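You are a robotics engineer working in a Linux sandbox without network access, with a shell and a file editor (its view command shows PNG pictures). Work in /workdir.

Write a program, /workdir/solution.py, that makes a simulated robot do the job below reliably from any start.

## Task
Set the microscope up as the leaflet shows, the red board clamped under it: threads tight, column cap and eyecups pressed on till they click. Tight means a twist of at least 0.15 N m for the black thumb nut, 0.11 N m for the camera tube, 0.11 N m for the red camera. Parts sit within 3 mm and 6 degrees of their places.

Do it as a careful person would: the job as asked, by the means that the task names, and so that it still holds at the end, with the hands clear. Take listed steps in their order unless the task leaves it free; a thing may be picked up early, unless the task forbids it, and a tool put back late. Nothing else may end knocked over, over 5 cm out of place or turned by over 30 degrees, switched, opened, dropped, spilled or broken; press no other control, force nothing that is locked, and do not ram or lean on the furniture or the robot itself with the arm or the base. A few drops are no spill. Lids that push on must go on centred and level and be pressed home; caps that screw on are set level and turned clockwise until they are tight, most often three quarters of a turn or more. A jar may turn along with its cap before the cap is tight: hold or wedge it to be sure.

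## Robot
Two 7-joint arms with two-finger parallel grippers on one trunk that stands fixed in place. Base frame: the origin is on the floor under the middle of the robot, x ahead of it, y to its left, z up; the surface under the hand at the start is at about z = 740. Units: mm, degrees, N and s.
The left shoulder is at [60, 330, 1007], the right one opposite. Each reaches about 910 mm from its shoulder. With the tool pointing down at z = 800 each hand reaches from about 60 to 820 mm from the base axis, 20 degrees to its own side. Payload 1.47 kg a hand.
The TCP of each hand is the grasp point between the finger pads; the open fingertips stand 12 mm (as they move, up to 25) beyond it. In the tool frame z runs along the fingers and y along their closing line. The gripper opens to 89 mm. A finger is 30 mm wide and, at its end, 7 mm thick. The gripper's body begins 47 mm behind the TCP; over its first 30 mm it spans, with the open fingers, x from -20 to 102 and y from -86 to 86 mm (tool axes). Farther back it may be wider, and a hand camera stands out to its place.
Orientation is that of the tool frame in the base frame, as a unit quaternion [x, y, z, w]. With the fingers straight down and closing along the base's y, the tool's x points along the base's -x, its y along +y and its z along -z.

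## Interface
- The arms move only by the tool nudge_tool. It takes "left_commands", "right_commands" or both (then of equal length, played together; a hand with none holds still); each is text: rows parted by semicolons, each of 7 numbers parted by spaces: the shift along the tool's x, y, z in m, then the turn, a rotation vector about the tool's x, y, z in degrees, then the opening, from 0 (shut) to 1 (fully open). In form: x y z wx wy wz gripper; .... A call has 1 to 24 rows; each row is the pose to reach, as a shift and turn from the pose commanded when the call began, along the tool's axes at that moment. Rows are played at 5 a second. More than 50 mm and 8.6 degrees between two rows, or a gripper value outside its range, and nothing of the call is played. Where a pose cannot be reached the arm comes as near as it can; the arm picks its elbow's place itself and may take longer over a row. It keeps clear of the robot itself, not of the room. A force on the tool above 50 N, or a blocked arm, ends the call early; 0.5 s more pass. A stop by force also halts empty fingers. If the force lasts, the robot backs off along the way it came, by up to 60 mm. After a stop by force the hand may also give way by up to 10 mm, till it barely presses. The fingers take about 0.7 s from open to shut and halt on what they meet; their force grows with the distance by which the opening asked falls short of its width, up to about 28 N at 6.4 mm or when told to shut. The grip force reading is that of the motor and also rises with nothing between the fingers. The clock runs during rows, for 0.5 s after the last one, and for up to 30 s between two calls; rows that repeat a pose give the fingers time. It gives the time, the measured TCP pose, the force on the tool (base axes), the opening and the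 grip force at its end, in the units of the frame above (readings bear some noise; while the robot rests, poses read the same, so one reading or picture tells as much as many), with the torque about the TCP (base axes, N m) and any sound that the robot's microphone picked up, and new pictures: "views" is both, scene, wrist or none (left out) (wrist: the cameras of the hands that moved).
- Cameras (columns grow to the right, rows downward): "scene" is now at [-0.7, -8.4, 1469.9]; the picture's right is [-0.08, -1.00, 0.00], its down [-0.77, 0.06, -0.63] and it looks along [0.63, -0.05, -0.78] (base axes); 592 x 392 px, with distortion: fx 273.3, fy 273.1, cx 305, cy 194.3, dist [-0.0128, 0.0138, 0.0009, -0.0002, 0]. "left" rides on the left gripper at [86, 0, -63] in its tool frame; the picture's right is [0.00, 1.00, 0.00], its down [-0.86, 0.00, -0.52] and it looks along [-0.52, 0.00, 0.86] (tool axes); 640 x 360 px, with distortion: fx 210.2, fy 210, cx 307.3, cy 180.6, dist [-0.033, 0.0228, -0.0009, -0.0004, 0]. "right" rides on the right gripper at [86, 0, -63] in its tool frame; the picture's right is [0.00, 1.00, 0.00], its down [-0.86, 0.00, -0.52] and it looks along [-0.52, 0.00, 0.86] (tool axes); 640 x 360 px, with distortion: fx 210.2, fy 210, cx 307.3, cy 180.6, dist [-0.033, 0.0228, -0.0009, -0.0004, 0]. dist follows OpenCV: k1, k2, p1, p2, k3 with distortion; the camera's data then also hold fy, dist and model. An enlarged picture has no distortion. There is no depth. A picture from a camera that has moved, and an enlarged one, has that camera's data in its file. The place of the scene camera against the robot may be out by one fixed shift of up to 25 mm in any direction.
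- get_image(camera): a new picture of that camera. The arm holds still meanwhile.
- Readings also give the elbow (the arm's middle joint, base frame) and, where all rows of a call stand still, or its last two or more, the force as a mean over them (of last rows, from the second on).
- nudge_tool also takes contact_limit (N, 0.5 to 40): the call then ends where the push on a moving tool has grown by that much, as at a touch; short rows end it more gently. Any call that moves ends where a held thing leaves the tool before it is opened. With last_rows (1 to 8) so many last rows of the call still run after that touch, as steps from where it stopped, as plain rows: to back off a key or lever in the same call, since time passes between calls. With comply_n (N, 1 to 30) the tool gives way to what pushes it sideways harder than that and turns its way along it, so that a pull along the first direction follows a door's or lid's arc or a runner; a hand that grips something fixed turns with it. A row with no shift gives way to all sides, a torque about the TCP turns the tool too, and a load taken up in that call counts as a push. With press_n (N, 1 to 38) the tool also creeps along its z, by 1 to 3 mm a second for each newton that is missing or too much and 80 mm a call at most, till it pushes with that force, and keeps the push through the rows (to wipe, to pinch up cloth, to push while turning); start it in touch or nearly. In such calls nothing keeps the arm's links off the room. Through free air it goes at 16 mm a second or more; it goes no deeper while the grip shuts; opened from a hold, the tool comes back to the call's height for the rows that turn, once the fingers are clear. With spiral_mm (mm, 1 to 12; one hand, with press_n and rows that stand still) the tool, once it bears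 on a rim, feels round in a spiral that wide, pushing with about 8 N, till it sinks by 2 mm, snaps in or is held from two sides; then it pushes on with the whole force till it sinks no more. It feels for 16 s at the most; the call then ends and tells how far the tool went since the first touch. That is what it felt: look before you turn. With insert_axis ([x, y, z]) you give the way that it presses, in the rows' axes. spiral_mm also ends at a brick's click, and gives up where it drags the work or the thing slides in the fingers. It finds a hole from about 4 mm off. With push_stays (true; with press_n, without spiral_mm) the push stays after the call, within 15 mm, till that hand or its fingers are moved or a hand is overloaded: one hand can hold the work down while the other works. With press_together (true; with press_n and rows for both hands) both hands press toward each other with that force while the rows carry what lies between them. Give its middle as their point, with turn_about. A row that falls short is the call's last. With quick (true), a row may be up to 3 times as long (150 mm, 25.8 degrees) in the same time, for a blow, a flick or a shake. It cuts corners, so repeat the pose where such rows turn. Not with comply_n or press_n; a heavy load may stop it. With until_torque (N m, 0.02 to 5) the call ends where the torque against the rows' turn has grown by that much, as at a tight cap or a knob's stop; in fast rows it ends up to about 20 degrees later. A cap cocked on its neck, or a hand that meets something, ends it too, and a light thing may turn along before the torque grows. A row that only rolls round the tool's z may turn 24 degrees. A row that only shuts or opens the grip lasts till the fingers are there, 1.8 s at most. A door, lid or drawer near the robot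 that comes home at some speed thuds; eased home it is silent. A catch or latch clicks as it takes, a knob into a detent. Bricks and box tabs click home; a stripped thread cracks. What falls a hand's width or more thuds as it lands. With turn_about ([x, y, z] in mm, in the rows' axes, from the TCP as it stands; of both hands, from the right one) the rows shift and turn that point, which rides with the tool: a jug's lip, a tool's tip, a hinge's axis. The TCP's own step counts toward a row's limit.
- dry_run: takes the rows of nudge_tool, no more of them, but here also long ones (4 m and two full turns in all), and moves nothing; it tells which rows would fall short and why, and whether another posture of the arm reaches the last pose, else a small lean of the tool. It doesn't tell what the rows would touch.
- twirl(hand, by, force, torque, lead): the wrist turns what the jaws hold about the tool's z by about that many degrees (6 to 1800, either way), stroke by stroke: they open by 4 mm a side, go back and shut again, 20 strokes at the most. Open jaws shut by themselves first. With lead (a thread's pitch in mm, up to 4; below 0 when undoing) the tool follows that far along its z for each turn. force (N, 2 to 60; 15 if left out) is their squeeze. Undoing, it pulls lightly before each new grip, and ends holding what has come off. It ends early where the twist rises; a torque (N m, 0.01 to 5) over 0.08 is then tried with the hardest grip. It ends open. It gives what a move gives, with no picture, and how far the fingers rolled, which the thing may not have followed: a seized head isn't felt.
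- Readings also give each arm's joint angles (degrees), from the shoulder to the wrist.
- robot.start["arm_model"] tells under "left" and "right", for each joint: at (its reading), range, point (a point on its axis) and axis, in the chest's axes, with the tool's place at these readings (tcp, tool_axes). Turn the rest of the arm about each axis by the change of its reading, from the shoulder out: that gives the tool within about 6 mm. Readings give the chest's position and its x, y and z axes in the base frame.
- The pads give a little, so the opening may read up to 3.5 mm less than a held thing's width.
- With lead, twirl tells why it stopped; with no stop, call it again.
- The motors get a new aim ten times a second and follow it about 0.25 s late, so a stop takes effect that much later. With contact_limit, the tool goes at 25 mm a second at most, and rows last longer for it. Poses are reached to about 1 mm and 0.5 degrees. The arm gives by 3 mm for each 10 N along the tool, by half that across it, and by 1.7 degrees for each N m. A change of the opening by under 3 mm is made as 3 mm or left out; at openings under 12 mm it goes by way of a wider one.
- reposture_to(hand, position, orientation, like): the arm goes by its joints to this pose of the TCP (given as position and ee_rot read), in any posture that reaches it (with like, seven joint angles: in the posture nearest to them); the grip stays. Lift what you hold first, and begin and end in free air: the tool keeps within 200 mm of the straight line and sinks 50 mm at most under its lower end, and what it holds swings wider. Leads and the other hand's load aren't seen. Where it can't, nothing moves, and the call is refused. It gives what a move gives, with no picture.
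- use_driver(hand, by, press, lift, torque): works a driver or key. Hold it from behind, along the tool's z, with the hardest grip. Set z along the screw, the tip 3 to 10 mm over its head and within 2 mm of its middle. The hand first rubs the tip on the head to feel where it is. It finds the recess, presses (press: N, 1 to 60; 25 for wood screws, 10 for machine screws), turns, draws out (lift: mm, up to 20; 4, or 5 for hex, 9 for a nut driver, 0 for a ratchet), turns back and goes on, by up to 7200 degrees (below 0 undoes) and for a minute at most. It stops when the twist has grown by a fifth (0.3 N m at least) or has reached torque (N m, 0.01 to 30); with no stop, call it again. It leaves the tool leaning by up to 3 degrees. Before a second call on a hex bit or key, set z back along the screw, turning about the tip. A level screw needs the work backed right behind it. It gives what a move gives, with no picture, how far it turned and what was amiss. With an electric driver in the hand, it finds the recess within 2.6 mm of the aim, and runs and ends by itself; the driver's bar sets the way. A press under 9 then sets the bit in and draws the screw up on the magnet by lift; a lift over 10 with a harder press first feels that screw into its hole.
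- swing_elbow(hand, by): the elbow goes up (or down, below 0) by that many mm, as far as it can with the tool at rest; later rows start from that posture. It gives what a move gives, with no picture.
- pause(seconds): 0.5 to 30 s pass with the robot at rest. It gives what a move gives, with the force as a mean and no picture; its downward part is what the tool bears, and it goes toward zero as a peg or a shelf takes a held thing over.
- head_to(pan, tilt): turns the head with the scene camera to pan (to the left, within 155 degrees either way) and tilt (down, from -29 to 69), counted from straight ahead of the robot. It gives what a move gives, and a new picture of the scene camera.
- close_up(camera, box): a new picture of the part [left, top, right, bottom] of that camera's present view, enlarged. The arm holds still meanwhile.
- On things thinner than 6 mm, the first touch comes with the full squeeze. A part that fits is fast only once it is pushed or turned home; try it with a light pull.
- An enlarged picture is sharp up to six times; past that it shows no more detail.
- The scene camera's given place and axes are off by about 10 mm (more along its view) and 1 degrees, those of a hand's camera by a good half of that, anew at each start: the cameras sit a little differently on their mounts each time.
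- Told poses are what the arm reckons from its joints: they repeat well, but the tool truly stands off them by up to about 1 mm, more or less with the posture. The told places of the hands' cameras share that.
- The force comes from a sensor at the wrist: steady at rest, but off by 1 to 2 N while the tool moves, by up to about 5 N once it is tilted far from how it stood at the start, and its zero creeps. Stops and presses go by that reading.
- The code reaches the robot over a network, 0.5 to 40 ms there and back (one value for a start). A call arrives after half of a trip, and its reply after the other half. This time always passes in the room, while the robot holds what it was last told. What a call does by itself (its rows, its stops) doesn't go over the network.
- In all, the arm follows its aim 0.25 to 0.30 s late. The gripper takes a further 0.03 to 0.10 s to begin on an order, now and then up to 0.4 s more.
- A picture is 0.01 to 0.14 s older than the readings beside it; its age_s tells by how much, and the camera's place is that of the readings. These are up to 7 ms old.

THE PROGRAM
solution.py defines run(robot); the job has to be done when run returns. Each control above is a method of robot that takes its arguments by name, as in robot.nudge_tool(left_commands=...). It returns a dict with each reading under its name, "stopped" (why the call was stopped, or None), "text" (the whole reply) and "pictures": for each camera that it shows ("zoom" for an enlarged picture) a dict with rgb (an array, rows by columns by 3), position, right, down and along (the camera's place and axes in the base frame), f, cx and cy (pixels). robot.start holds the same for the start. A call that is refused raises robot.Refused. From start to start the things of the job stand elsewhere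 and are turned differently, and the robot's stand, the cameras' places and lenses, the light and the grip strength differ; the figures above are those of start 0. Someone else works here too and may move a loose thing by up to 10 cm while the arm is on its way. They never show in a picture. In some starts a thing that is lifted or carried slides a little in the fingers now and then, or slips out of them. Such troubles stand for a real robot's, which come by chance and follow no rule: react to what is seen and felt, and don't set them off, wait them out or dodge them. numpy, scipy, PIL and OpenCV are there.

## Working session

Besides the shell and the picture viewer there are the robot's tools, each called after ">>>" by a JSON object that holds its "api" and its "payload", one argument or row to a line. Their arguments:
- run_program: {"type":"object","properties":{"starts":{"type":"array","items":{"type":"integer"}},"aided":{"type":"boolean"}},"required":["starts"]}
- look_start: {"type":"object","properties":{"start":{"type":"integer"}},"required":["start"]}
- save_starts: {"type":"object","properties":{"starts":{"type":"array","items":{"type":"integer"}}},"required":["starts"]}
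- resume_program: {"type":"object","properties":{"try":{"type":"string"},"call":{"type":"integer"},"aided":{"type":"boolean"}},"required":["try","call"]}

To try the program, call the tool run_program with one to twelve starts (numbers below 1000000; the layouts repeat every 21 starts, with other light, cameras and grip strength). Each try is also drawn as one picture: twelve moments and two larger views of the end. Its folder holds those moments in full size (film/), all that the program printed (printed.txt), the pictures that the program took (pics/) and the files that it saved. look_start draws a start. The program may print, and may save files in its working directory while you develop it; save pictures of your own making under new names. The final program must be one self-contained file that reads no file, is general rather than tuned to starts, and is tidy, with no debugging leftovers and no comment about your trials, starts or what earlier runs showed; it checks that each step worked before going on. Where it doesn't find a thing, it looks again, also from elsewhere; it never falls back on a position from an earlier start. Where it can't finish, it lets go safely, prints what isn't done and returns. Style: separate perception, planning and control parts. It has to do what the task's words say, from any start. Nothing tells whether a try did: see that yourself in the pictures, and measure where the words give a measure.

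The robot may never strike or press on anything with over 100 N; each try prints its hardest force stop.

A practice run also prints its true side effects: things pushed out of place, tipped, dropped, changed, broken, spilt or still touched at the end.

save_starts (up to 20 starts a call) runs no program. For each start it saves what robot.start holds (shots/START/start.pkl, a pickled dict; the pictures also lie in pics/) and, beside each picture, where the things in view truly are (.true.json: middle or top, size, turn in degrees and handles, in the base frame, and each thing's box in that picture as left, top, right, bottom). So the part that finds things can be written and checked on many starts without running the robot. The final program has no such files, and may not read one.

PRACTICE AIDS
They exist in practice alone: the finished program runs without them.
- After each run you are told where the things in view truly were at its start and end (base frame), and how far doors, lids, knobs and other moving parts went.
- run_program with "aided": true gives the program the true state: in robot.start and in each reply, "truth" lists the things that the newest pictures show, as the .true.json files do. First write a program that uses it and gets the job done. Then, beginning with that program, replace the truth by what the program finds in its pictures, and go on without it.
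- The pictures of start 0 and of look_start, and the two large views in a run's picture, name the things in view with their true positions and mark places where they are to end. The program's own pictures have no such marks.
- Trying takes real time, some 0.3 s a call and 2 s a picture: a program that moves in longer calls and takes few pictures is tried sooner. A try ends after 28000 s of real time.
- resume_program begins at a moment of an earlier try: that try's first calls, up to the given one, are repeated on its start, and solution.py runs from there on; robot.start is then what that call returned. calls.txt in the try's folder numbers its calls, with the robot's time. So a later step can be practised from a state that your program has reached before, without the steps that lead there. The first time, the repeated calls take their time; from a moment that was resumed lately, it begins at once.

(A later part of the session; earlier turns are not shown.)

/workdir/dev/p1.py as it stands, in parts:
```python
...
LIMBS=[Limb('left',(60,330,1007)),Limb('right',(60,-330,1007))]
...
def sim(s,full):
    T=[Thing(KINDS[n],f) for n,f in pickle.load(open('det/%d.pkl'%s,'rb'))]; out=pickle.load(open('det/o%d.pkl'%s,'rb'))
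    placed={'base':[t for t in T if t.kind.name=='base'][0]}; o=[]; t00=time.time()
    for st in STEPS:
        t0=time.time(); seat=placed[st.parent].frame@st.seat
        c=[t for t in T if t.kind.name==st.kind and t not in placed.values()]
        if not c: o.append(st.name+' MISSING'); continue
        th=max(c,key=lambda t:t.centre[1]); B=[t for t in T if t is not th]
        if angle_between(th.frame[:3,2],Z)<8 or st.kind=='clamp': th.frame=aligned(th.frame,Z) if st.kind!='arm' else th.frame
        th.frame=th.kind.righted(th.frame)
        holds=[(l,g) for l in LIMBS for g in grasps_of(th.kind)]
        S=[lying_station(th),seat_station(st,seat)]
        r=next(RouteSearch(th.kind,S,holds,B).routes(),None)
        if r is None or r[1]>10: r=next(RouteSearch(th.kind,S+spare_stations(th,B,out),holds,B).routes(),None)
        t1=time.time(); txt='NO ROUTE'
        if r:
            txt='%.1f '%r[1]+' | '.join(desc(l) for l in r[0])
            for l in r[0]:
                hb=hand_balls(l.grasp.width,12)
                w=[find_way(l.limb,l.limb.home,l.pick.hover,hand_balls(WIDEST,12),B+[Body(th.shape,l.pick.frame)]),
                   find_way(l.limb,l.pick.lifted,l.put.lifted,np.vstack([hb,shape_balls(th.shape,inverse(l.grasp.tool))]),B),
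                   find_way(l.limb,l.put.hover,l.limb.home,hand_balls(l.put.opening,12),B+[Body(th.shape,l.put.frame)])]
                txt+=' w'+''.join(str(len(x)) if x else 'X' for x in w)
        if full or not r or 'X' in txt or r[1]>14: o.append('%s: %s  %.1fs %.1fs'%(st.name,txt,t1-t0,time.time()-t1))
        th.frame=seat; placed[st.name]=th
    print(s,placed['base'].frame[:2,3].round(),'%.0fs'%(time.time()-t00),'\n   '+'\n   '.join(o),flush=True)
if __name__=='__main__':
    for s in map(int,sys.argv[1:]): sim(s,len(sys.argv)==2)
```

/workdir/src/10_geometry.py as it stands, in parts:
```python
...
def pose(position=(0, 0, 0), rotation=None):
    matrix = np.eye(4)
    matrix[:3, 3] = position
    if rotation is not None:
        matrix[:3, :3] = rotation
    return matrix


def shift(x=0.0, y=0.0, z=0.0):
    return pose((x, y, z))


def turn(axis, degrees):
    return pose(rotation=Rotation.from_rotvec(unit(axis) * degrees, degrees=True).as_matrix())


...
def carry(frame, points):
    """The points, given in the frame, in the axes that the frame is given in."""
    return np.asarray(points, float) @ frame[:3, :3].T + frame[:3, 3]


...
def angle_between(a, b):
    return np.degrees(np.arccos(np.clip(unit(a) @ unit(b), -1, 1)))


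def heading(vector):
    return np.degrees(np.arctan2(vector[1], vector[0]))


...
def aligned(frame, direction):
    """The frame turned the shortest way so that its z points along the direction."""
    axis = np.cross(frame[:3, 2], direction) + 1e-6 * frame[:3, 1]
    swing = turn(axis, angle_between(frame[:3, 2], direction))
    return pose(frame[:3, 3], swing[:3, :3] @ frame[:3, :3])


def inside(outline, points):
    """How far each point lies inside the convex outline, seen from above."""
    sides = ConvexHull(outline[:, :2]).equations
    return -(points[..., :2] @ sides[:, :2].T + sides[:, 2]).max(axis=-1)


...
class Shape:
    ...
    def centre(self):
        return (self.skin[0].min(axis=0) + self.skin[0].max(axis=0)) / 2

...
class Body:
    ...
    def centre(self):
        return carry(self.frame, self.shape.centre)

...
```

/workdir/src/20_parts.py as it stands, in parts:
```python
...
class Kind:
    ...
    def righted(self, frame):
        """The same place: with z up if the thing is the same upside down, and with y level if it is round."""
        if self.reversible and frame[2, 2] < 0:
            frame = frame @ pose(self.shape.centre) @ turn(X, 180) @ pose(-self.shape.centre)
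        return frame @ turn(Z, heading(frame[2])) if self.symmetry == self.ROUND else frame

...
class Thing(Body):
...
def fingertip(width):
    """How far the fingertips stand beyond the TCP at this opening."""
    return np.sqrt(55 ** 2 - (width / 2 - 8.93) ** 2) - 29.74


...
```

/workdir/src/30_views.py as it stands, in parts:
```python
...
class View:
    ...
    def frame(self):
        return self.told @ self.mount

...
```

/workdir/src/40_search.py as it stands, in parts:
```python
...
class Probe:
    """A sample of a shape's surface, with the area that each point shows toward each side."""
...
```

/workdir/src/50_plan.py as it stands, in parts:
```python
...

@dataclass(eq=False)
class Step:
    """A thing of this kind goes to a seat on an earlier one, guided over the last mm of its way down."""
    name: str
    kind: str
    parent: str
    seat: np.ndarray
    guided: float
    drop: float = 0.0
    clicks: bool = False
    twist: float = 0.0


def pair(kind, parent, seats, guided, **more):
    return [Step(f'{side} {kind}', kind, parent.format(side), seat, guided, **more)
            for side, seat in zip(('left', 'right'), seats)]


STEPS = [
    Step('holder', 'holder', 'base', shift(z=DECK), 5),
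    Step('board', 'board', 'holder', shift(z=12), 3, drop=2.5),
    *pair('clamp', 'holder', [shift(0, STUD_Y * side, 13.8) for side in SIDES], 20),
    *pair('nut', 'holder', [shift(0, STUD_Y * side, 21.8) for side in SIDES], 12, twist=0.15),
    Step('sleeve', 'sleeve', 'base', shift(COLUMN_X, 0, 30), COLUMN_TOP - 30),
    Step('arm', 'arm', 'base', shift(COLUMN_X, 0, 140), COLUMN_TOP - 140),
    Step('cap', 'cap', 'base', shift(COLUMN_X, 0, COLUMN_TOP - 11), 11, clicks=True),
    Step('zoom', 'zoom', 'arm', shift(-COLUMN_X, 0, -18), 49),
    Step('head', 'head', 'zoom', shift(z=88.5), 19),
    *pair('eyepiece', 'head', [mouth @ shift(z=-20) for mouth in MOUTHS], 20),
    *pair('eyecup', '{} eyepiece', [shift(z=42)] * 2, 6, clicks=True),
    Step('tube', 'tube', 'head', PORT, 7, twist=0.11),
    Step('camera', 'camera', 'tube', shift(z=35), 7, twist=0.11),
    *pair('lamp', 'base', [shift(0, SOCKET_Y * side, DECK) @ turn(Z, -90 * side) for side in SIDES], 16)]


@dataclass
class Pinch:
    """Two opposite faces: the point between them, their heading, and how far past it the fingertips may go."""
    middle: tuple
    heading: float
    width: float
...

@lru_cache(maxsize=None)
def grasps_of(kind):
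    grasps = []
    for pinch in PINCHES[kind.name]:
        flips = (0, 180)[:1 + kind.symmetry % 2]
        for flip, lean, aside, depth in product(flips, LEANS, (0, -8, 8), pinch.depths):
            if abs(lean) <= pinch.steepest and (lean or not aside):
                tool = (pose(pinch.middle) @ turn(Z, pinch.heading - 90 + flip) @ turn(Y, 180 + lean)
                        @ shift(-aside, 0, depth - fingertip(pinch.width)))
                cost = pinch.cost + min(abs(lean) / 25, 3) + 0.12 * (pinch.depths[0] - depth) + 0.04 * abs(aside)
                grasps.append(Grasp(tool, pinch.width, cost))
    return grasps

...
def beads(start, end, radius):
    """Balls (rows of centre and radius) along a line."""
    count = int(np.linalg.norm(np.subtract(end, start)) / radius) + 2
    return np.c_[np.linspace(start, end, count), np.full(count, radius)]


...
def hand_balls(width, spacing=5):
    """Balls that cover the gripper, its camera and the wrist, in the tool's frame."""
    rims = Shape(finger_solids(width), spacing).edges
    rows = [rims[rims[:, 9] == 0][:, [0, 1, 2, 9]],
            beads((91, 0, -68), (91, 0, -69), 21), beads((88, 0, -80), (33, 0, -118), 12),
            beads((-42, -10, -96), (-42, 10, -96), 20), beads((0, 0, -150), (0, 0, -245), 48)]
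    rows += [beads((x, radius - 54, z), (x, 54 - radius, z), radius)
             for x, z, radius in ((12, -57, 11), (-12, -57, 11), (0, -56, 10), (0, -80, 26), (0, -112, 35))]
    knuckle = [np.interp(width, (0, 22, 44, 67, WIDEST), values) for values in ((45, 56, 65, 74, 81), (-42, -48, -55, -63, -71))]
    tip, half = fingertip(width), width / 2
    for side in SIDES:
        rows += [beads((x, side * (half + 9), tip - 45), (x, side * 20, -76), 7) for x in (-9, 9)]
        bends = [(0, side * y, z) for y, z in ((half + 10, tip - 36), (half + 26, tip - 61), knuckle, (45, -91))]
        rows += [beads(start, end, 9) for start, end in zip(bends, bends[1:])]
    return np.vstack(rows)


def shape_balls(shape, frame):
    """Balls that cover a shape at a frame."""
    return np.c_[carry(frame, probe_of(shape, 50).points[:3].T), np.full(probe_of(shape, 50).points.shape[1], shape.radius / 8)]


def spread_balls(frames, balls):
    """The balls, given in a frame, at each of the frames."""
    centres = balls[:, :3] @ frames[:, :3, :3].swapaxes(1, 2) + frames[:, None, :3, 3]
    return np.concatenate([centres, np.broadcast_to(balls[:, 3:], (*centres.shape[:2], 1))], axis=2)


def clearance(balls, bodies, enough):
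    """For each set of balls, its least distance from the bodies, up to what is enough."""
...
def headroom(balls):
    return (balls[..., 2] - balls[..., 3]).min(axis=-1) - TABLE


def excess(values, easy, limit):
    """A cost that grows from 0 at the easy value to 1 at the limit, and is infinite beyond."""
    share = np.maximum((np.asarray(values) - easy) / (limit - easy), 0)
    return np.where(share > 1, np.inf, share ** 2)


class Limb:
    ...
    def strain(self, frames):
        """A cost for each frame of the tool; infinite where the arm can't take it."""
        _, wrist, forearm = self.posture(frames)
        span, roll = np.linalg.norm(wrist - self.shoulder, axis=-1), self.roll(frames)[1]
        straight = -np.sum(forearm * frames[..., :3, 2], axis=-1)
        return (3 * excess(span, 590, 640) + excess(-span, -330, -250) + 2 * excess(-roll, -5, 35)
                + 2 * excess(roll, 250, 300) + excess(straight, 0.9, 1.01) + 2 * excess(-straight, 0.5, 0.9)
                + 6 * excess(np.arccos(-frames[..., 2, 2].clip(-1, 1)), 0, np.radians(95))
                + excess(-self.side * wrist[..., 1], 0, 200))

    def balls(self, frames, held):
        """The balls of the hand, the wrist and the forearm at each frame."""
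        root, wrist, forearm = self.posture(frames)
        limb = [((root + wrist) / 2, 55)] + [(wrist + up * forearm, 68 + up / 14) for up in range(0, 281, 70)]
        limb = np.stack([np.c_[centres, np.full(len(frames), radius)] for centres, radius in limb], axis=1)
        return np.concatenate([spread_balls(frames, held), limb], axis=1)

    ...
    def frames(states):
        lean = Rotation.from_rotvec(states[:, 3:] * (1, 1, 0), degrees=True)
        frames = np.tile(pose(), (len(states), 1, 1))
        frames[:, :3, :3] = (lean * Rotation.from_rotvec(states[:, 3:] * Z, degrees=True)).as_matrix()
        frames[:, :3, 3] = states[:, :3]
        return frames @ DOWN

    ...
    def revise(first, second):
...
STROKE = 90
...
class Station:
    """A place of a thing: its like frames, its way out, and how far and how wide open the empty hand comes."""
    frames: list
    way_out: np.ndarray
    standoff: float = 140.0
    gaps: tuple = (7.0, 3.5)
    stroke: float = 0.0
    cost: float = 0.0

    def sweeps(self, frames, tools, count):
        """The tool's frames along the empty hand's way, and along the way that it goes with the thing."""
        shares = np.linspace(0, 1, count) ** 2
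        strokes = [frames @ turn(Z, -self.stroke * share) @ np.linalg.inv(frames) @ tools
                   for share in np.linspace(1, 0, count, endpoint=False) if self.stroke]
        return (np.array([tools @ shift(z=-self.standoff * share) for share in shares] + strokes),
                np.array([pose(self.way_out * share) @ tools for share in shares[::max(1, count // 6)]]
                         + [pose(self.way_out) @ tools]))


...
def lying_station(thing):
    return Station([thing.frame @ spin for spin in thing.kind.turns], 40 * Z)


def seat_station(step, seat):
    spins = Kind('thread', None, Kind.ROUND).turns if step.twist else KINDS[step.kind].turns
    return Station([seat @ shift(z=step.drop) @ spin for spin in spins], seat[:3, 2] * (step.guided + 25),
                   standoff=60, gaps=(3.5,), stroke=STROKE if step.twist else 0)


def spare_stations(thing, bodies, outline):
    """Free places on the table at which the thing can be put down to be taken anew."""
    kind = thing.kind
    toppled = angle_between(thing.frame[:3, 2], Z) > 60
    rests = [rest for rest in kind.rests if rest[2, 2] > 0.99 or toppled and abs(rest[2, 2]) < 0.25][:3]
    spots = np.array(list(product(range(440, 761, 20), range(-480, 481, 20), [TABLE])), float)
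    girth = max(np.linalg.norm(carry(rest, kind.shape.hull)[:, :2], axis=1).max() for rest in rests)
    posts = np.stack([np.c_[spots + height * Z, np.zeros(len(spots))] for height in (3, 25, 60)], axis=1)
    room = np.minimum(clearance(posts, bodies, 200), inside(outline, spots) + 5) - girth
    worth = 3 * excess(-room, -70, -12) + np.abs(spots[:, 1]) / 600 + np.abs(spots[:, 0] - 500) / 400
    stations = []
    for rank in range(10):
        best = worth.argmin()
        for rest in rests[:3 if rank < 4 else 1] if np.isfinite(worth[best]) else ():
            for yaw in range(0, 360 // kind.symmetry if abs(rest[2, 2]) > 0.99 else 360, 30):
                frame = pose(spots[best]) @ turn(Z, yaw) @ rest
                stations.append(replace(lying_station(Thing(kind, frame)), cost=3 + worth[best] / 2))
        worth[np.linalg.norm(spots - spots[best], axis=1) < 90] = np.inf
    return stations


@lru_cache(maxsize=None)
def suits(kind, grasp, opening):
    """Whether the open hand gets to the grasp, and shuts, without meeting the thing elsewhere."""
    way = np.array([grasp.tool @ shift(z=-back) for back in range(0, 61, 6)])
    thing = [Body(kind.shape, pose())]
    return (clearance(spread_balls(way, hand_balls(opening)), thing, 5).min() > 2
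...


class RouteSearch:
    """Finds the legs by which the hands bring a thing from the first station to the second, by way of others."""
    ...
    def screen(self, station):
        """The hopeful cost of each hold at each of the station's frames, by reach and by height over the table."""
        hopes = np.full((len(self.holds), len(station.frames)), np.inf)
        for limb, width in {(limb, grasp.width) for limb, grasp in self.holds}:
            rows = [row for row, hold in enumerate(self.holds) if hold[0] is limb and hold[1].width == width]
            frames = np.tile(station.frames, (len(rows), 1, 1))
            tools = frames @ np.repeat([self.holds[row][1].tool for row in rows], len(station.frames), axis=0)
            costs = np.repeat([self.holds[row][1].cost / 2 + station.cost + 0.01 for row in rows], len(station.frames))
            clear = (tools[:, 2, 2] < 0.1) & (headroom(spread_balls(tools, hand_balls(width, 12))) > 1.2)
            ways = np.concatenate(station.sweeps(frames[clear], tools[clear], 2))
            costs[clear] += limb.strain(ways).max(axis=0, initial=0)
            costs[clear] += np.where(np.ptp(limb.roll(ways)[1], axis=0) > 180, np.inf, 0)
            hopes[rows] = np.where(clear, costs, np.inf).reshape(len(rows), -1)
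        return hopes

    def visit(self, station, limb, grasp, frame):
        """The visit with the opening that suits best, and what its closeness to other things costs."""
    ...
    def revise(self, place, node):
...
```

```bash
cd /workdir/dev; export OMP_NUM_THREADS=1 OPENBLAS_NUM_THREADS=1; cat > p2.py <<'E'
from p1 import *
from collections import Counter
def world(s,name):
    T=[Thing(KINDS[n],f) for n,f in pickle.load(open('det/%d.pkl'%s,'rb'))]; out=pickle.load(open('det/o%d.pkl'%s,'rb'))
    placed={'base':[t for t in T if t.kind.name=='base'][0]}
    for st in STEPS:
        seat=placed[st.parent].frame@st.seat
        th=max([t for t in T if t.kind.name==st.kind and t not in placed.values()],key=lambda t:t.centre[1]); B=[t for t in T if t is not th]
        if st.name==name: break
        th.frame=seat; placed[st.name]=th
    if angle_between(th.frame[:3,2],Z)<8 and st.kind!='arm': th.frame=aligned(th.frame,Z)
    th.frame=th.kind.righted(th.frame)
    return th,B,out,st,seat
def why(s,name):
    th,B,out,st,seat=world(s,name)
    holds=[(l,g) for l in LIMBS for g in grasps_of(th.kind)]
    R=RouteSearch(th.kind,[lying_station(th),seat_station(st,seat)],holds,B)
    print(s,name,th.frame[:3,3].round(),'z',th.frame[:3,2],'yaw %d'%heading(th.frame[:3,0]),'base',[b.frame[1,3].round() for b in B if b.kind.name=='base'])
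    for p in (0,1):
        H=R.hopes[p]; c=Counter(); S=R.stations[p]
        idx=np.argwhere(np.isfinite(H)); n=len(idx); idx=idx[np.random.default_rng(0).permutation(n)[:120]]
        for h,v in idx:
            l,g=holds[h]; cost,vis=R.visit(S,l,g,S.frames[v]); tag=l.name[0]+':'
            if np.isfinite(cost): c[tag+'ok%d'%angle_between(g.tool[:3,2],-Z)]+=1; continue
            if not suits(th.kind,g,round(g.width+7,1)): c[tag+'self']+=1; continue
            e,la=S.sweeps(S.frames[v],S.frames[v]@g.tool,13); balls=l.balls(np.r_[e,la],hand_balls(round(g.width+7,1)))
            if headroom(balls).min()<1: c[tag+'table']+=1; continue
            b=min(B,key=lambda b:clearance(balls,[b],12).min()); c[tag+b.kind.name+('/arm' if clearance(balls[:,:-6],[b],12).min()>.7 else '')]+=1
        print('   ',p,n,dict(c))
if __name__=='__main__':
    for a in sys.argv[1:]: s,n=a.split(':'); why(int(s),n.replace('_',' '))
E
python3 p2.py 1:left_eyecup 3:sleeve 4:holder 5:tube 6:left_lamp 7:holder 10:left_lamp 11:cap 11:left_lamp 12:zoom 13:tube 16:holder 16:left_nut 17:arm 17:left_lamp
```

```text
1 left eyecup [ 466. -256.  741.] z [ 0. -0.  1.] yaw 161 base [np.float64(-40.0)]
    0 1316 {'r:tray': 83, 'l:tray': 24, 'r:tray/arm': 3, 'l:eyepiece/arm': 3, 'r:head': 2, 'r:eyepiece': 1, 'l:tray/arm': 3, 'l:head': 1}
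    1 4206 {'r:ok19': 5, 'r:ok9': 13, 'r:ok20': 4, 'l:ok60': 3, 'r:eyepiece': 4, 'r:ok30': 4, 'l:ok75': 4, 'l:ok20': 7, 'l:ok39': 3, 'r:ok39': 4, 'r:ok75': 2, 'l:ok9': 7, 'r:ok59': 3, 'l:ok50': 4, 'l:ok59': 2, 'r:ok29': 5, 'l:ok30': 6, 'r:ok49': 7, 'l:ok49': 6, 'l:ok29': 5, 'l:ok40': 2, 'r:ok40': 4, 'l:ok0': 4, 'l:ok19': 3, 'r:ok50': 6, 'r:ok60': 1, 'r:ok0': 1, 'l:ok90': 1}
3 sleeve [830. -50. 739.] z [0. 0. 1.] yaw 84 base [np.float64(-90.0)]
    0 180 {'r:base': 70, 'l:base': 38, 'r:nut': 4, 'l:nut': 5, 'l:clamp': 2, 'r:clamp': 1}
    1 500 {'r:ok50': 6, 'r:base': 29, 'l:ok60': 5, 'r:board': 5, 'r:ok40': 9, 'l:ok75': 5, 'r:ok60': 7, 'l:base': 11, 'l:ok59': 2, 'r:ok49': 1, 'l:ok50': 4, 'l:board': 2, 'r:ok75': 9, 'r:ok30': 2, 'r:ok59': 2, 'r:ok89': 1, 'r:lamp': 3, 'l:ok89': 7, 'r:holder': 1, 'r:ok39': 1, 'r:ok29': 1, 'l:ok40': 2, 'l:ok49': 3, 'l:holder': 1, 'l:head/arm': 1}
4 holder [ 828. -122.  739.] z [-0. -0.  1.] yaw 165 base [np.float64(-141.0)]
    0 0 {}
    1 146 {'r:ok9': 15, 'r:base': 36, 'l:base': 26, 'l:self': 1, 'r:base/arm': 12, 'r:ok19': 2, 'r:self': 1, 'r:ok0': 3, 'l:base/arm': 4, 'r:ok49': 1, 'r:lamp': 7, 'l:ok9': 3, 'l:ok39': 1, 'l:zoom': 1, 'r:ok39': 1, 'l:ok19': 1, 'r:ok29': 2, 'l:ok30': 1, 'r:ok30': 1, 'r:ok20': 1}
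5 tube [783.  39. 754.] z [ 0.91 -0.42 -0.03] yaw -24 base [np.float64(60.0)]
    0 8 {'l:cap': 4, 'l:arm': 3, 'l:base': 1}
    1 951 {'l:eyecup': 46, 'r:eyepiece': 11, 'l:ok30': 7, 'l:ok19': 7, 'l:ok9': 9, 'r:eyecup': 29, 'r:ok19': 3, 'r:ok30': 2, 'r:ok20': 1, 'l:ok20': 1, 'r:ok39': 1, 'l:eyepiece': 3}
6 left lamp [805. -19. 741.] z [-0.  0.  1.] yaw 74 base [np.float64(-39.0)]
    0 126 {'r:lamp': 21, 'l:arm': 36, 'l:sleeve': 2, 'r:zoom': 8, 'l:self': 17, 'r:head': 28, 'r:arm': 3, 'r:self': 5}
    1 505 {'r:base/arm': 3, 'l:ok40': 3, 'l:self': 26, 'l:base/arm': 2, 'r:eyecup/arm': 3, 'l:zoom': 3, 'l:base': 13, 'l:ok49': 4, 'r:self': 28, 'l:ok59': 2, 'r:base': 9, 'r:zoom': 6, 'l:ok20': 2, 'l:nest': 4, 'l:arm': 4, 'l:ok29': 1, 'l:ok30': 2, 'l:ok75': 1, 'r:ok49': 1, 'l:ok50': 2, 'l:ok9': 1}
7 holder [837.  36. 740.] z [-0.  0.  1.] yaw 43 base [np.float64(-40.0)]
    0 0 {}
    1 145 {'r:ok20': 3, 'l:base': 32, 'r:ok0': 3, 'l:ok20': 2, 'l:ok49': 1, 'r:ok9': 12, 'r:base/arm': 7, 'r:self': 1, 'r:base': 35, 'l:base/arm': 5, 'r:ok39': 1, 'l:ok29': 1, 'l:ok9': 6, 'l:ok19': 2, 'l:ok0': 2, 'r:ok19': 1, 'r:ok49': 1, 'l:ok39': 1, 'l:self': 1, 'l:zoom': 1, 'r:ok30': 1, 'l:ok30': 1}
10 left lamp [ 824. -154.  738.] z [0. 0. 1.] yaw 122 base [np.float64(-39.0)]
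    0 75 {'r:lamp': 39, 'r:self': 36}
    1 497 {'l:arm': 6, 'r:zoom': 8, 'l:self': 24, 'r:self': 29, 'l:ok75': 2, 'r:base/arm': 2, 'l:head': 1, 'r:eyecup/arm': 2, 'l:base/arm': 3, 'l:base': 16, 'l:ok50': 3, 'l:ok40': 1, 'l:ok49': 3, 'l:ok59': 1, 'l:zoom': 2, 'r:base': 7, 'r:ok75': 2, 'l:ok39': 2, 'r:ok50': 1, 'l:ok30': 2, 'l:ok20': 2, 'l:ok29': 1}
11 cap [ 482. -169.  743.] z [-0.  0.  1.] yaw 87 base [np.float64(60.0)]
    0 260 {'l:tray': 35, 'r:tray': 80, 'r:tray/arm': 3, 'l:tray/arm': 2}
    1 480 {'l:ok75': 5, 'l:arm': 33, 'r:ok39': 5, 'r:arm': 28, 'r:ok59': 3, 'r:ok75': 2, 'l:ok39': 4, 'r:ok60': 1, 'l:ok30': 1, 'l:ok59': 1, 'l:ok19': 4, 'l:ok40': 4, 'r:ok19': 3, 'r:ok29': 3, 'r:ok20': 2, 'l:ok20': 7, 'l:ok9': 4, 'l:ok29': 3, 'r:ok40': 1, 'l:arm/arm': 1, 'r:ok30': 2, 'l:ok50': 2, 'r:ok89': 1}
11 left lamp [850.  34. 739.] z [-0. -0.  1.] yaw -178 base [np.float64(60.0)]
    0 45 {'l:tube': 4, 'l:head': 11, 'l:self': 12, 'l:zoom': 6, 'l:arm': 3, 'r:zoom': 3, 'r:arm': 6}
    1 510 {'l:base': 13, 'r:self': 19, 'l:self': 39, 'l:arm': 4, 'r:ok49': 1, 'r:base': 4, 'l:nest': 4, 'l:base/arm': 3, 'l:eyecup/arm': 3, 'l:ok59': 3, 'r:zoom': 10, 'r:ok59': 1, 'l:ok39': 2, 'l:ok49': 1, 'r:ok75': 2, 'l:ok75': 1, 'r:eyecup/arm': 2, 'l:ok9': 1, 'r:ok39': 1, 'l:ok50': 1, 'l:zoom': 1, 'l:ok20': 1, 'r:base/arm': 2, 'l:ok40': 1}
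12 zoom [830.  70. 739.] z [ 0. -0.  1.] yaw -100 base [np.float64(60.0)]
    0 162 {'l:arm': 36, 'l:self': 65, 'l:cap': 10, 'r:self': 4, 'l:sleeve': 4, 'r:arm': 1}
    1 1000 {'l:ok0': 4, 'l:ok9': 10, 'l:self': 32, 'r:ok20': 5, 'r:ok9': 2, 'l:arm': 3, 'l:ok59': 2, 'r:self': 23, 'l:ok20': 3, 'r:ok75': 3, 'l:ok40': 1, 'r:ok59': 2, 'l:ok75': 2, 'l:ok60': 1, 'l:ok19': 3, 'r:ok30': 3, 'l:ok30': 1, 'r:ok29': 3, 'r:arm': 1, 'r:ok39': 2, 'r:ok40': 1, 'l:ok29': 2, 'r:ok49': 2, 'r:ok50': 1, 'l:ok39': 1, 'l:ok90': 1, 'r:ok90': 1, 'r:ok19': 2, 'l:ok89': 2, 'r:ok89': 1}
13 tube [805.  82. 755.] z [ 0.91  0.42 -0.01] yaw 24 base [np.float64(59.0)]
    0 11 {'l:table': 2, 'r:arm': 2, 'l:zoom': 3, 'l:arm': 2, 'r:table': 2}
    1 966 {'r:eyecup': 36, 'l:eyecup': 45, 'r:eyepiece': 7, 'l:eyepiece': 2, 'l:ok39': 2, 'l:ok9': 8, 'r:ok30': 4, 'l:ok19': 7, 'l:ok30': 5, 'r:ok19': 1, 'l:ok20': 2, 'r:ok39': 1}
16 holder [ 788. -361.  739.] z [0. 0. 1.] yaw 101 base [np.float64(-140.0)]
    0 6 {'r:lamp': 6}
    1 146 {'r:ok9': 15, 'r:base': 43, 'l:base': 27, 'l:self': 1, 'r:base/arm': 12, 'r:ok19': 2, 'r:self': 1, 'r:ok0': 3, 'l:base/arm': 4, 'r:ok49': 1, 'l:ok9': 3, 'l:ok39': 1, 'r:ok39': 1, 'l:ok19': 1, 'r:ok29': 2, 'l:ok30': 1, 'r:ok30': 1, 'r:ok20': 1}
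16 left nut [ 439. -345.  739.] z [ 0. -0.  1.] yaw 145 base [np.float64(-140.0)]
    0 539 {'r:tray': 112, 'l:tray': 8}
    1 1604 {'r:sleeve': 37, 'r:ok9': 12, 'l:clamp': 5, 'r:base': 22, 'l:base': 6, 'r:ok29': 1, 'r:ok30': 2, 'l:ok0': 2, 'l:ok19': 2, 'r:ok20': 4, 'l:sleeve': 10, 'r:ok0': 4, 'l:clamp/arm': 2, 'r:clamp': 2, 'r:ok19': 2, 'r:clamp/arm': 1, 'r:zoom': 2, 'l:ok9': 2, 'l:zoom': 1, 'l:head': 1}
17 arm [720. 458. 749.] z [0.15 0.08 0.99] yaw -136 base [np.float64(60.0)]
    0 139 {'l:ok75': 7, 'l:self': 25, 'l:ok50': 6, 'l:zoom': 4, 'l:ok29': 8, 'l:ok49': 7, 'l:ok60': 7, 'l:ok19': 8, 'l:ok40': 8, 'l:ok59': 7, 'l:ok30': 9, 'l:ok20': 9, 'l:ok9': 4, 'l:ok39': 9, 'l:eyepiece': 2}
    1 310 {'r:ok49': 3, 'l:self': 45, 'r:self': 22, 'l:ok75': 2, 'r:ok39': 5, 'l:ok29': 3, 'r:ok19': 1, 'l:ok9': 2, 'r:ok50': 1, 'l:ok59': 1, 'l:ok30': 6, 'l:ok50': 2, 'l:ok49': 2, 'r:ok29': 2, 'r:ok59': 4, 'r:ok20': 2, 'l:ok39': 3, 'l:ok40': 1, 'r:ok60': 2, 'r:ok30': 3, 'l:ok89': 1, 'l:ok20': 2, 'r:ok90': 1, 'l:ok19': 1, 'r:ok40': 1, 'l:ok90': 1, 'r:ok89': 1}
17 left lamp [802.  18. 739.] z [-0.  0.  1.] yaw -147 base [np.float64(60.0)]
    0 96 {'l:base': 7, 'r:self': 34, 'l:self': 9, 'l:arm': 23, 'r:arm': 4, 'r:sleeve': 14, 'r:base': 5}
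    1 510 {'l:base': 16, 'r:self': 19, 'l:self': 39, 'l:arm': 4, 'r:ok49': 1, 'r:base': 4, 'l:base/arm': 3, 'l:eyecup/arm': 3, 'l:ok59': 3, 'r:zoom': 10, 'r:ok59': 1, 'l:ok39': 2, 'l:ok49': 1, 'r:ok75': 2, 'l:ok75': 1, 'r:eyecup/arm': 2, 'l:ok9': 1, 'r:ok39': 1, 'l:ok50': 1, 'l:nest': 1, 'l:zoom': 1, 'l:ok20': 1, 'r:base/arm': 2, 'l:ok40': 1}
```

```bash
cd /workdir; python3 - <<'E'
p='src/50_plan.py'; s=open(p).read()
a=s.index("@dataclass\nclass Pinch:"); b=s.index("# =====",a)
s=s[:a]+'''@dataclass
class Pinch:
    """Two opposite sides: the point between them, their headings, and how far past it the fingertips may go."""
    middle: tuple
    headings: tuple
    width: float
    depths: tuple
    cost: float = 0.0
    steepest: float = 180.0
    firm: bool = True


def makeshift(middle, headings, width, depths):
    """A pinch that is good enough only to move a thing to a better place."""
    return Pinch(middle, headings, width, depths, 5, 60, False)


ENDS, ALL_ROUND = (None,), tuple(range(0, 180, 30))
PINCHES = {
    'holder': [Pinch((0, 0, 7.5), (0,), 52, (5.5, 3.5)),
               *(makeshift((0, STUD_Y * side, 28), ALL_ROUND, 6, (8,)) for side in SIDES)],
    'board': [Pinch((0, 0, 1), (0,), 34, (2.7,), steepest=0), makeshift((0, 0, 1), (0,), 34, (2.7, 0.2)),
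              makeshift((0, 0, 1), (90,), 62, (2.7, 0.2))],
    'clamp': [Pinch((0, 0, 6), (90,), 34, (2.8, 1), steepest=10), Pinch((0, 0, 6), (0,), 16, (4.5, 2.8, 1), 2),
              makeshift((0, 0, 6), (90,), 34, (4.5, 3))],
    'nut': [Pinch((0, 0, 8.5), (0,), 24, (6, 4.8, 3.5)), makeshift((0, 0, 6.5), ENDS, 13, (8, 5))],
    'sleeve': [Pinch((0, 0, 98), (0,), 38, (18, 12, 7)), Pinch((0, 0, 65), (0,), 38, (14, 8), 1),
               makeshift((0, 0, 100), (45,), 53, (14, 8))],
    'arm': [Pinch((-6, 0, 45), (90,), 52, (14, 9)), Pinch((0, 0, 46), (0,), 52, (12, 7)),
            makeshift((0, 0, 48), (45, 135), 73, (12,))],
    'cap': [Pinch((0, 0, 8.5), (0,), 34, (6.5, 5, 3.5)), makeshift((0, 0, 8.5), (45,), 48, (6, 3.5)),
            makeshift((0, 0, 8), ENDS, 16, (10,))],
    'zoom': [Pinch((0, 0, 98), (0, 90), 46, (10, 7, 4)), Pinch((0, 0, 72), ALL_ROUND, 56.4, (14, 8), 0.5, 75),
             makeshift((0, 0, 99), (45, 135), 65, (10, 6))],
    'head': [Pinch((12, 0, 42), (90,), 54, (16, 11, 7)), makeshift((17.4, 0, 65), ALL_ROUND, 20, (2,)),
             makeshift((9, 0, 50), (30, 150), 72, (8,))],
    'eyepiece': [Pinch((0, 0, 34), (0,), 30, (11, 8, 5)), makeshift((0, 0, 24), ENDS, 48, (9, 5))],
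    'eyecup': [Pinch((0, 0, 11), (0,), 35, (8, 6, 4)), makeshift((0, 0, 7), ENDS, 14, (10, 6))],
    'tube': [Pinch((0, 0, 21), (0,), 29, (14, 10, 6)), makeshift((0, 0, 20.7), ENDS, 41.5, (9, 5))],
    'camera': [Pinch((0, 0, 28), (0,), 46, (15, 10)), makeshift((0, 0, 30), (45,), 62, (12,))],
    'lamp': [Pinch((0, 0, 30), (0, 90), 24, (11, 8, 5)), makeshift((0, 0, 30), (45, 135), 33.5, (10, 6)),
             makeshift((0, 0, 62), ALL_ROUND, 6.6, (12,))]}
LEANS = (0, *(side * lean for lean in (8, 15, 22, 28, 35, 42, 50, 60, 75, 90, 105, 120, 135, 150) for side in SIDES), 180)


@dataclass(eq=False)
class Grasp:
    """The tool's frame in the frame of the thing that it holds."""
    tool: np.ndarray
    width: float
    cost: float
    firm: bool


@lru_cache(maxsize=None)
def grasps_of(kind):
    grasps, flips = [], (0, 180)[:1 + kind.symmetry % 2]
    for pinch in PINCHES[kind.name]:
        for across, flip, lean, aside, depth in product(pinch.headings, flips, LEANS, (0, -8, 8), pinch.depths):
            if abs(lean) <= pinch.steepest and (lean or not aside):
                closing = turn(X, 90) if across is None else turn(Z, across - 90 + flip)
                tool = pose(pinch.middle) @ closing @ turn(Y, 180 + lean) @ shift(-aside, 0, depth - fingertip(pinch.width))
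                cost = pinch.cost + min(abs(lean) / 25, 3) + 0.12 * (pinch.depths[0] - depth) + 0.04 * abs(aside)
                grasps.append(Grasp(tool, pinch.width, cost, pinch.firm))
    return grasps


'''+s[b:]
s=s.replace("""    count = int(np.linalg.norm(np.subtract(end, start)) / radius) + 2""","""    count = int(np.linalg.norm(np.subtract(end, start)) / min(radius, 18)) + 2""")
s=s.replace("beads((91, 0, -68), (91, 0, -69), 21)","beads((91, -3, -68), (91, 3, -68), 19)").replace("beads((0, 0, -150), (0, 0, -245), 48)]","beads((0, 0, -140), (0, 0, -180), 40),\n            beads((0, 0, -200), (0, 0, -245), 44)]")
s=s.replace("""                + 6 * excess(np.arccos(-frames[..., 2, 2].clip(-1, 1)), 0, np.radians(95))
""","""                + 5 * excess(lean, 0, 90) + 12 * excess(lean, 48, 85)
""").replace("""        straight = -np.sum(""","""        lean = np.degrees(np.arccos(-frames[..., 2, 2].clip(-1, 1)))
        straight = -np.sum(""")
s=s.replace("""    stroke: float = 0.0
    cost: float = 0.0
""","""    stroke: float = 0.0
    cost: float = 0.0
    final: bool = False
""").replace("standoff=60, gaps=(3.5,), stroke=STROKE if step.twist else 0)","standoff=60, gaps=(3.5,), stroke=STROKE if step.twist else 0, final=True)")
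s=s.replace("""            clear = (tools[:, 2, 2] < 0.1) & (headroom(spread_balls(tools, hand_balls(width, 12))) > 1.2)
""","""            clear = np.repeat([self.holds[row][1].firm or not station.final for row in rows], len(station.frames))
            clear &= tools[:, 2, 2] < -0.1
            clear[clear] = headroom(spread_balls(tools[clear], outer_balls(width))) > 1.2
""")
s=s.replace('''def shape_balls(shape, frame):
    """Balls that cover a shape at a frame."""
    return np.c_[carry(frame, probe_of(shape, 50).points[:3].T), np.full(probe_of(shape, 50).points.shape[1], shape.radius / 8)]
''','''@lru_cache(maxsize=None)
def outer_balls(width):
    """Those of the hand's balls that a flat surface can touch first."""
    balls = hand_balls(width)
    return balls[np.unique((balls[:, :3] @ Probe.SIGHTS.T + balls[:, 3:]).argmax(axis=0))]


def shape_balls(shape, frame):
    """Balls that cover a shape at a frame."""
    points = probe_of(shape, 200).points[:3].T
    return np.c_[carry(frame, points), np.full(len(points), shape.radius / 25)]
''')
a=s.index("def spare_stations("); b=s.index("@lru_cache(maxsize=None)\ndef suits")
s=s[:a]+'''def spare_stations(thing, bodies, outline):
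    """Free places on the table at which the thing can be put down to be taken anew."""
    kind = thing.kind
    toppled = angle_between(thing.frame[:3, 2], Z) > 60
    rests = [rest for rest in kind.rests if rest[2, 2] > 0.99 or toppled and abs(rest[2, 2]) < 0.25][:3]
    spots = np.array(list(product(range(440, 761, 25), range(-500, 501, 25), [TABLE])), float)
    stations = []
    for rest in rests:
        upright = rest[2, 2] > 0.99
        for yaw in range(0, 360 // kind.symmetry if upright else 360, 30):
            frames = np.array([pose(spot) @ turn(Z, yaw) @ rest for spot in spots[:1]]).repeat(len(spots), axis=0)
            frames[:, :3, 3] += spots - spots[0]
            balls = spread_balls(frames, shape_balls(kind.shape, pose())[::3])
            room = np.minimum(clearance(balls, bodies, 70), inside(outline, balls).min(axis=1) + 5)
            worth = 3 * excess(-room, -70, -14) + np.abs(spots[:, 1]) / 600 + np.abs(spots[:, 0] - 500) / 400
            for _ in range(8 if upright else 3):
                best = worth.argmin()
                if np.isfinite(worth[best]):
                    stations.append(replace(lying_station(Thing(kind, frames[best])), cost=2.5 + worth[best] / 2))
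                worth[np.linalg.norm(spots - spots[best], axis=1) < 110] = np.inf
    return stations


'''+s[b:]
open(p,'w').write(s)
p='dev/p2.py'; s=open(p).read()
s=s.replace("def why(s,name):\n    th,B,out,st,seat=world(s,name)","def why(s,name):\n    th,B,out,st,seat=world(s,name.strip('!'))\n    if '!' in name: B=[b for b in [Thing(KINDS[n],f) for n,f in pickle.load(open('det/%d.pkl'%s,'rb'))] if np.linalg.norm(b.centre-th.centre)>8]")
s=s.replace("for p in (0,1):","for p in (0,):").replace("print('   ',p,n,dict(c))","print('   ',p,n,dict(c.most_common(9)),'best %.1f'%min([R.revise(0,2+h) for h in np.argsort(H.min(1))[:150]]))")
open(p,'w').write(s)
E
cd dev; export OMP_NUM_THREADS=1 OPENBLAS_NUM_THREADS=1; time python3 p2.py 3:sleeve 4:holder 5:tube 5:tube! 6:left_lamp 6:left_lamp! 7:holder 10:left_lamp 10:left_lamp! 11:left_lamp! 12:zoom 12:zoom! 13:tube! 16:holder 17:left_lamp!
```

```text
3 sleeve [830. -50. 739.] z [0. 0. 1.] yaw 84 base [np.float64(-90.0)]
    0 301 {'r:base': 71, 'l:base': 34, 'r:ok34': 7, 'l:ok49': 4, 'l:ok59': 2, 'r:ok27': 2} best 5.0
4 holder [ 828. -122.  739.] z [-0. -0.  1.] yaw 165 base [np.float64(-141.0)]
    0 164 {'r:self': 100, 'r:base': 11, 'r:base/arm': 4, 'r:ok49': 2, 'l:self': 2, 'r:ok59': 1} best 5.7
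5 tube [783.  39. 754.] z [ 0.91 -0.42 -0.03] yaw -24 base [np.float64(60.0)]
    0 67 {'r:ok89': 27, 'r:ok90': 18, 'r:lamp': 12, 'l:cap': 6, 'l:arm': 2, 'l:base': 2} best 6.6
5 tube! [783.  39. 754.] z [ 0.91 -0.42 -0.03] yaw -24 base [np.float64(60.0)]
    0 67 {'r:ok89': 27, 'r:ok90': 18, 'r:lamp': 12, 'l:base': 10} best 6.6
6 left lamp [805. -19. 741.] z [-0.  0.  1.] yaw 74 base [np.float64(-39.0)]
    0 399 {'r:self': 36, 'l:self': 34, 'r:arm': 19, 'l:arm': 11, 'r:head': 6, 'r:lamp': 5, 'l:ok59': 2, 'r:zoom': 2, 'r:sleeve': 1} best inf
6 left lamp! [805. -19. 741.] z [-0.  0.  1.] yaw 74 base [np.float64(-39.0)]
    0 399 {'r:self': 36, 'l:self': 34, 'r:base': 29, 'l:base': 12, 'r:lamp': 5, 'l:sleeve': 3, 'r:ok49': 1} best inf
7 holder [837.  36. 740.] z [-0.  0.  1.] yaw 43 base [np.float64(-40.0)]
    0 129 {'l:self': 77, 'r:self': 27, 'l:sleeve': 8, 'r:base': 5, 'r:base/arm': 1, 'l:ok42': 1, 'r:lamp': 1} best 9.7
10 left lamp [ 824. -154.  738.] z [0. 0. 1.] yaw 122 base [np.float64(-39.0)]
    0 277 {'r:self': 92, 'r:lamp': 21, 'r:eyecup': 4, 'r:arm': 1, 'r:ok34': 1, 'r:head': 1} best inf
10 left lamp! [ 824. -154.  738.] z [0. 0. 1.] yaw 122 base [np.float64(-39.0)]
    0 277 {'r:self': 92, 'r:lamp': 25, 'r:base': 2, 'r:ok34': 1} best inf
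11 left lamp! [850.  34. 739.] z [-0. -0.  1.] yaw -178 base [np.float64(60.0)]
    0 145 {'l:self': 59, 'l:base': 33, 'r:self': 16, 'r:base': 7, 'r:ok59': 3, 'r:ok49': 2} best 8.4
12 zoom [830.  70. 739.] z [ 0. -0.  1.] yaw -100 base [np.float64(60.0)]
    0 428 {'l:self': 65, 'l:arm': 26, 'r:self': 17, 'l:cap': 7, 'r:arm': 5} best inf
12 zoom! [830.  70. 739.] z [ 0. -0.  1.] yaw -100 base [np.float64(60.0)]
    0 428 {'l:self': 65, 'l:base': 26, 'r:self': 17, 'r:base': 5, 'l:ok42': 4, 'l:ok49': 3} best inf
13 tube! [805.  82. 755.] z [ 0.91  0.42 -0.01] yaw 24 base [np.float64(59.0)]
    0 16 {'l:base': 7, 'l:table': 5, 'r:base': 2, 'r:table': 2} best inf
16 holder [ 788. -361.  739.] z [0. 0. 1.] yaw 101 base [np.float64(-140.0)]
    0 367 {'r:self': 93, 'r:lamp': 4, 'r:ok21': 3, 'r:ok42': 3, 'r:ok27': 3, 'r:ok34': 2, 'r:ok22': 2, 'r:ok14': 2, 'r:ok49': 2} best 2.9
17 left lamp! [802.  18. 739.] z [-0.  0.  1.] yaw -147 base [np.float64(60.0)]
    0 341 {'r:self': 44, 'l:self': 44, 'l:base': 14, 'r:base': 8, 'r:ok59': 3, 'r:ok42': 2, 'l:zoom': 2, 'r:ok49': 2, 'r:ok34': 1} best 4.4
real	0m26.436s
user	0m25.868s
sys	0m0.548s
```

```bash
cd /workdir; ls; ls src dev; wc -l src/*.py
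```

```text
dev
pics
runs
shots
solution.py
src
start0
dev:
CF.pkl
J.pkl
M5.pkl
M6.pkl
MF.pkl
c1.py
c2.py
c3.py
c4.py
c5.py
d1.py
d2.py
det
e1.py
e2.py
e3.py
e4.py
e5.py
e6.py
e7.py
f1.py
g1.py
lib.py
m1.py
m2.py
m3.py
m4.py
m5.py
m6.py
mfit.py
mk.sh
mont.py
o1.py
p1.py
p2.py
par.json
pm.py
show.py
sv.py
sv2.py
t.py
tr.py
xcore.py

src:
10_geometry.py
20_parts.py
30_views.py
40_search.py
50_plan.py
  285 src/10_geometry.py
  165 src/20_parts.py
  179 src/30_views.py
  353 src/40_search.py
  480 src/50_plan.py
 1462 total
```

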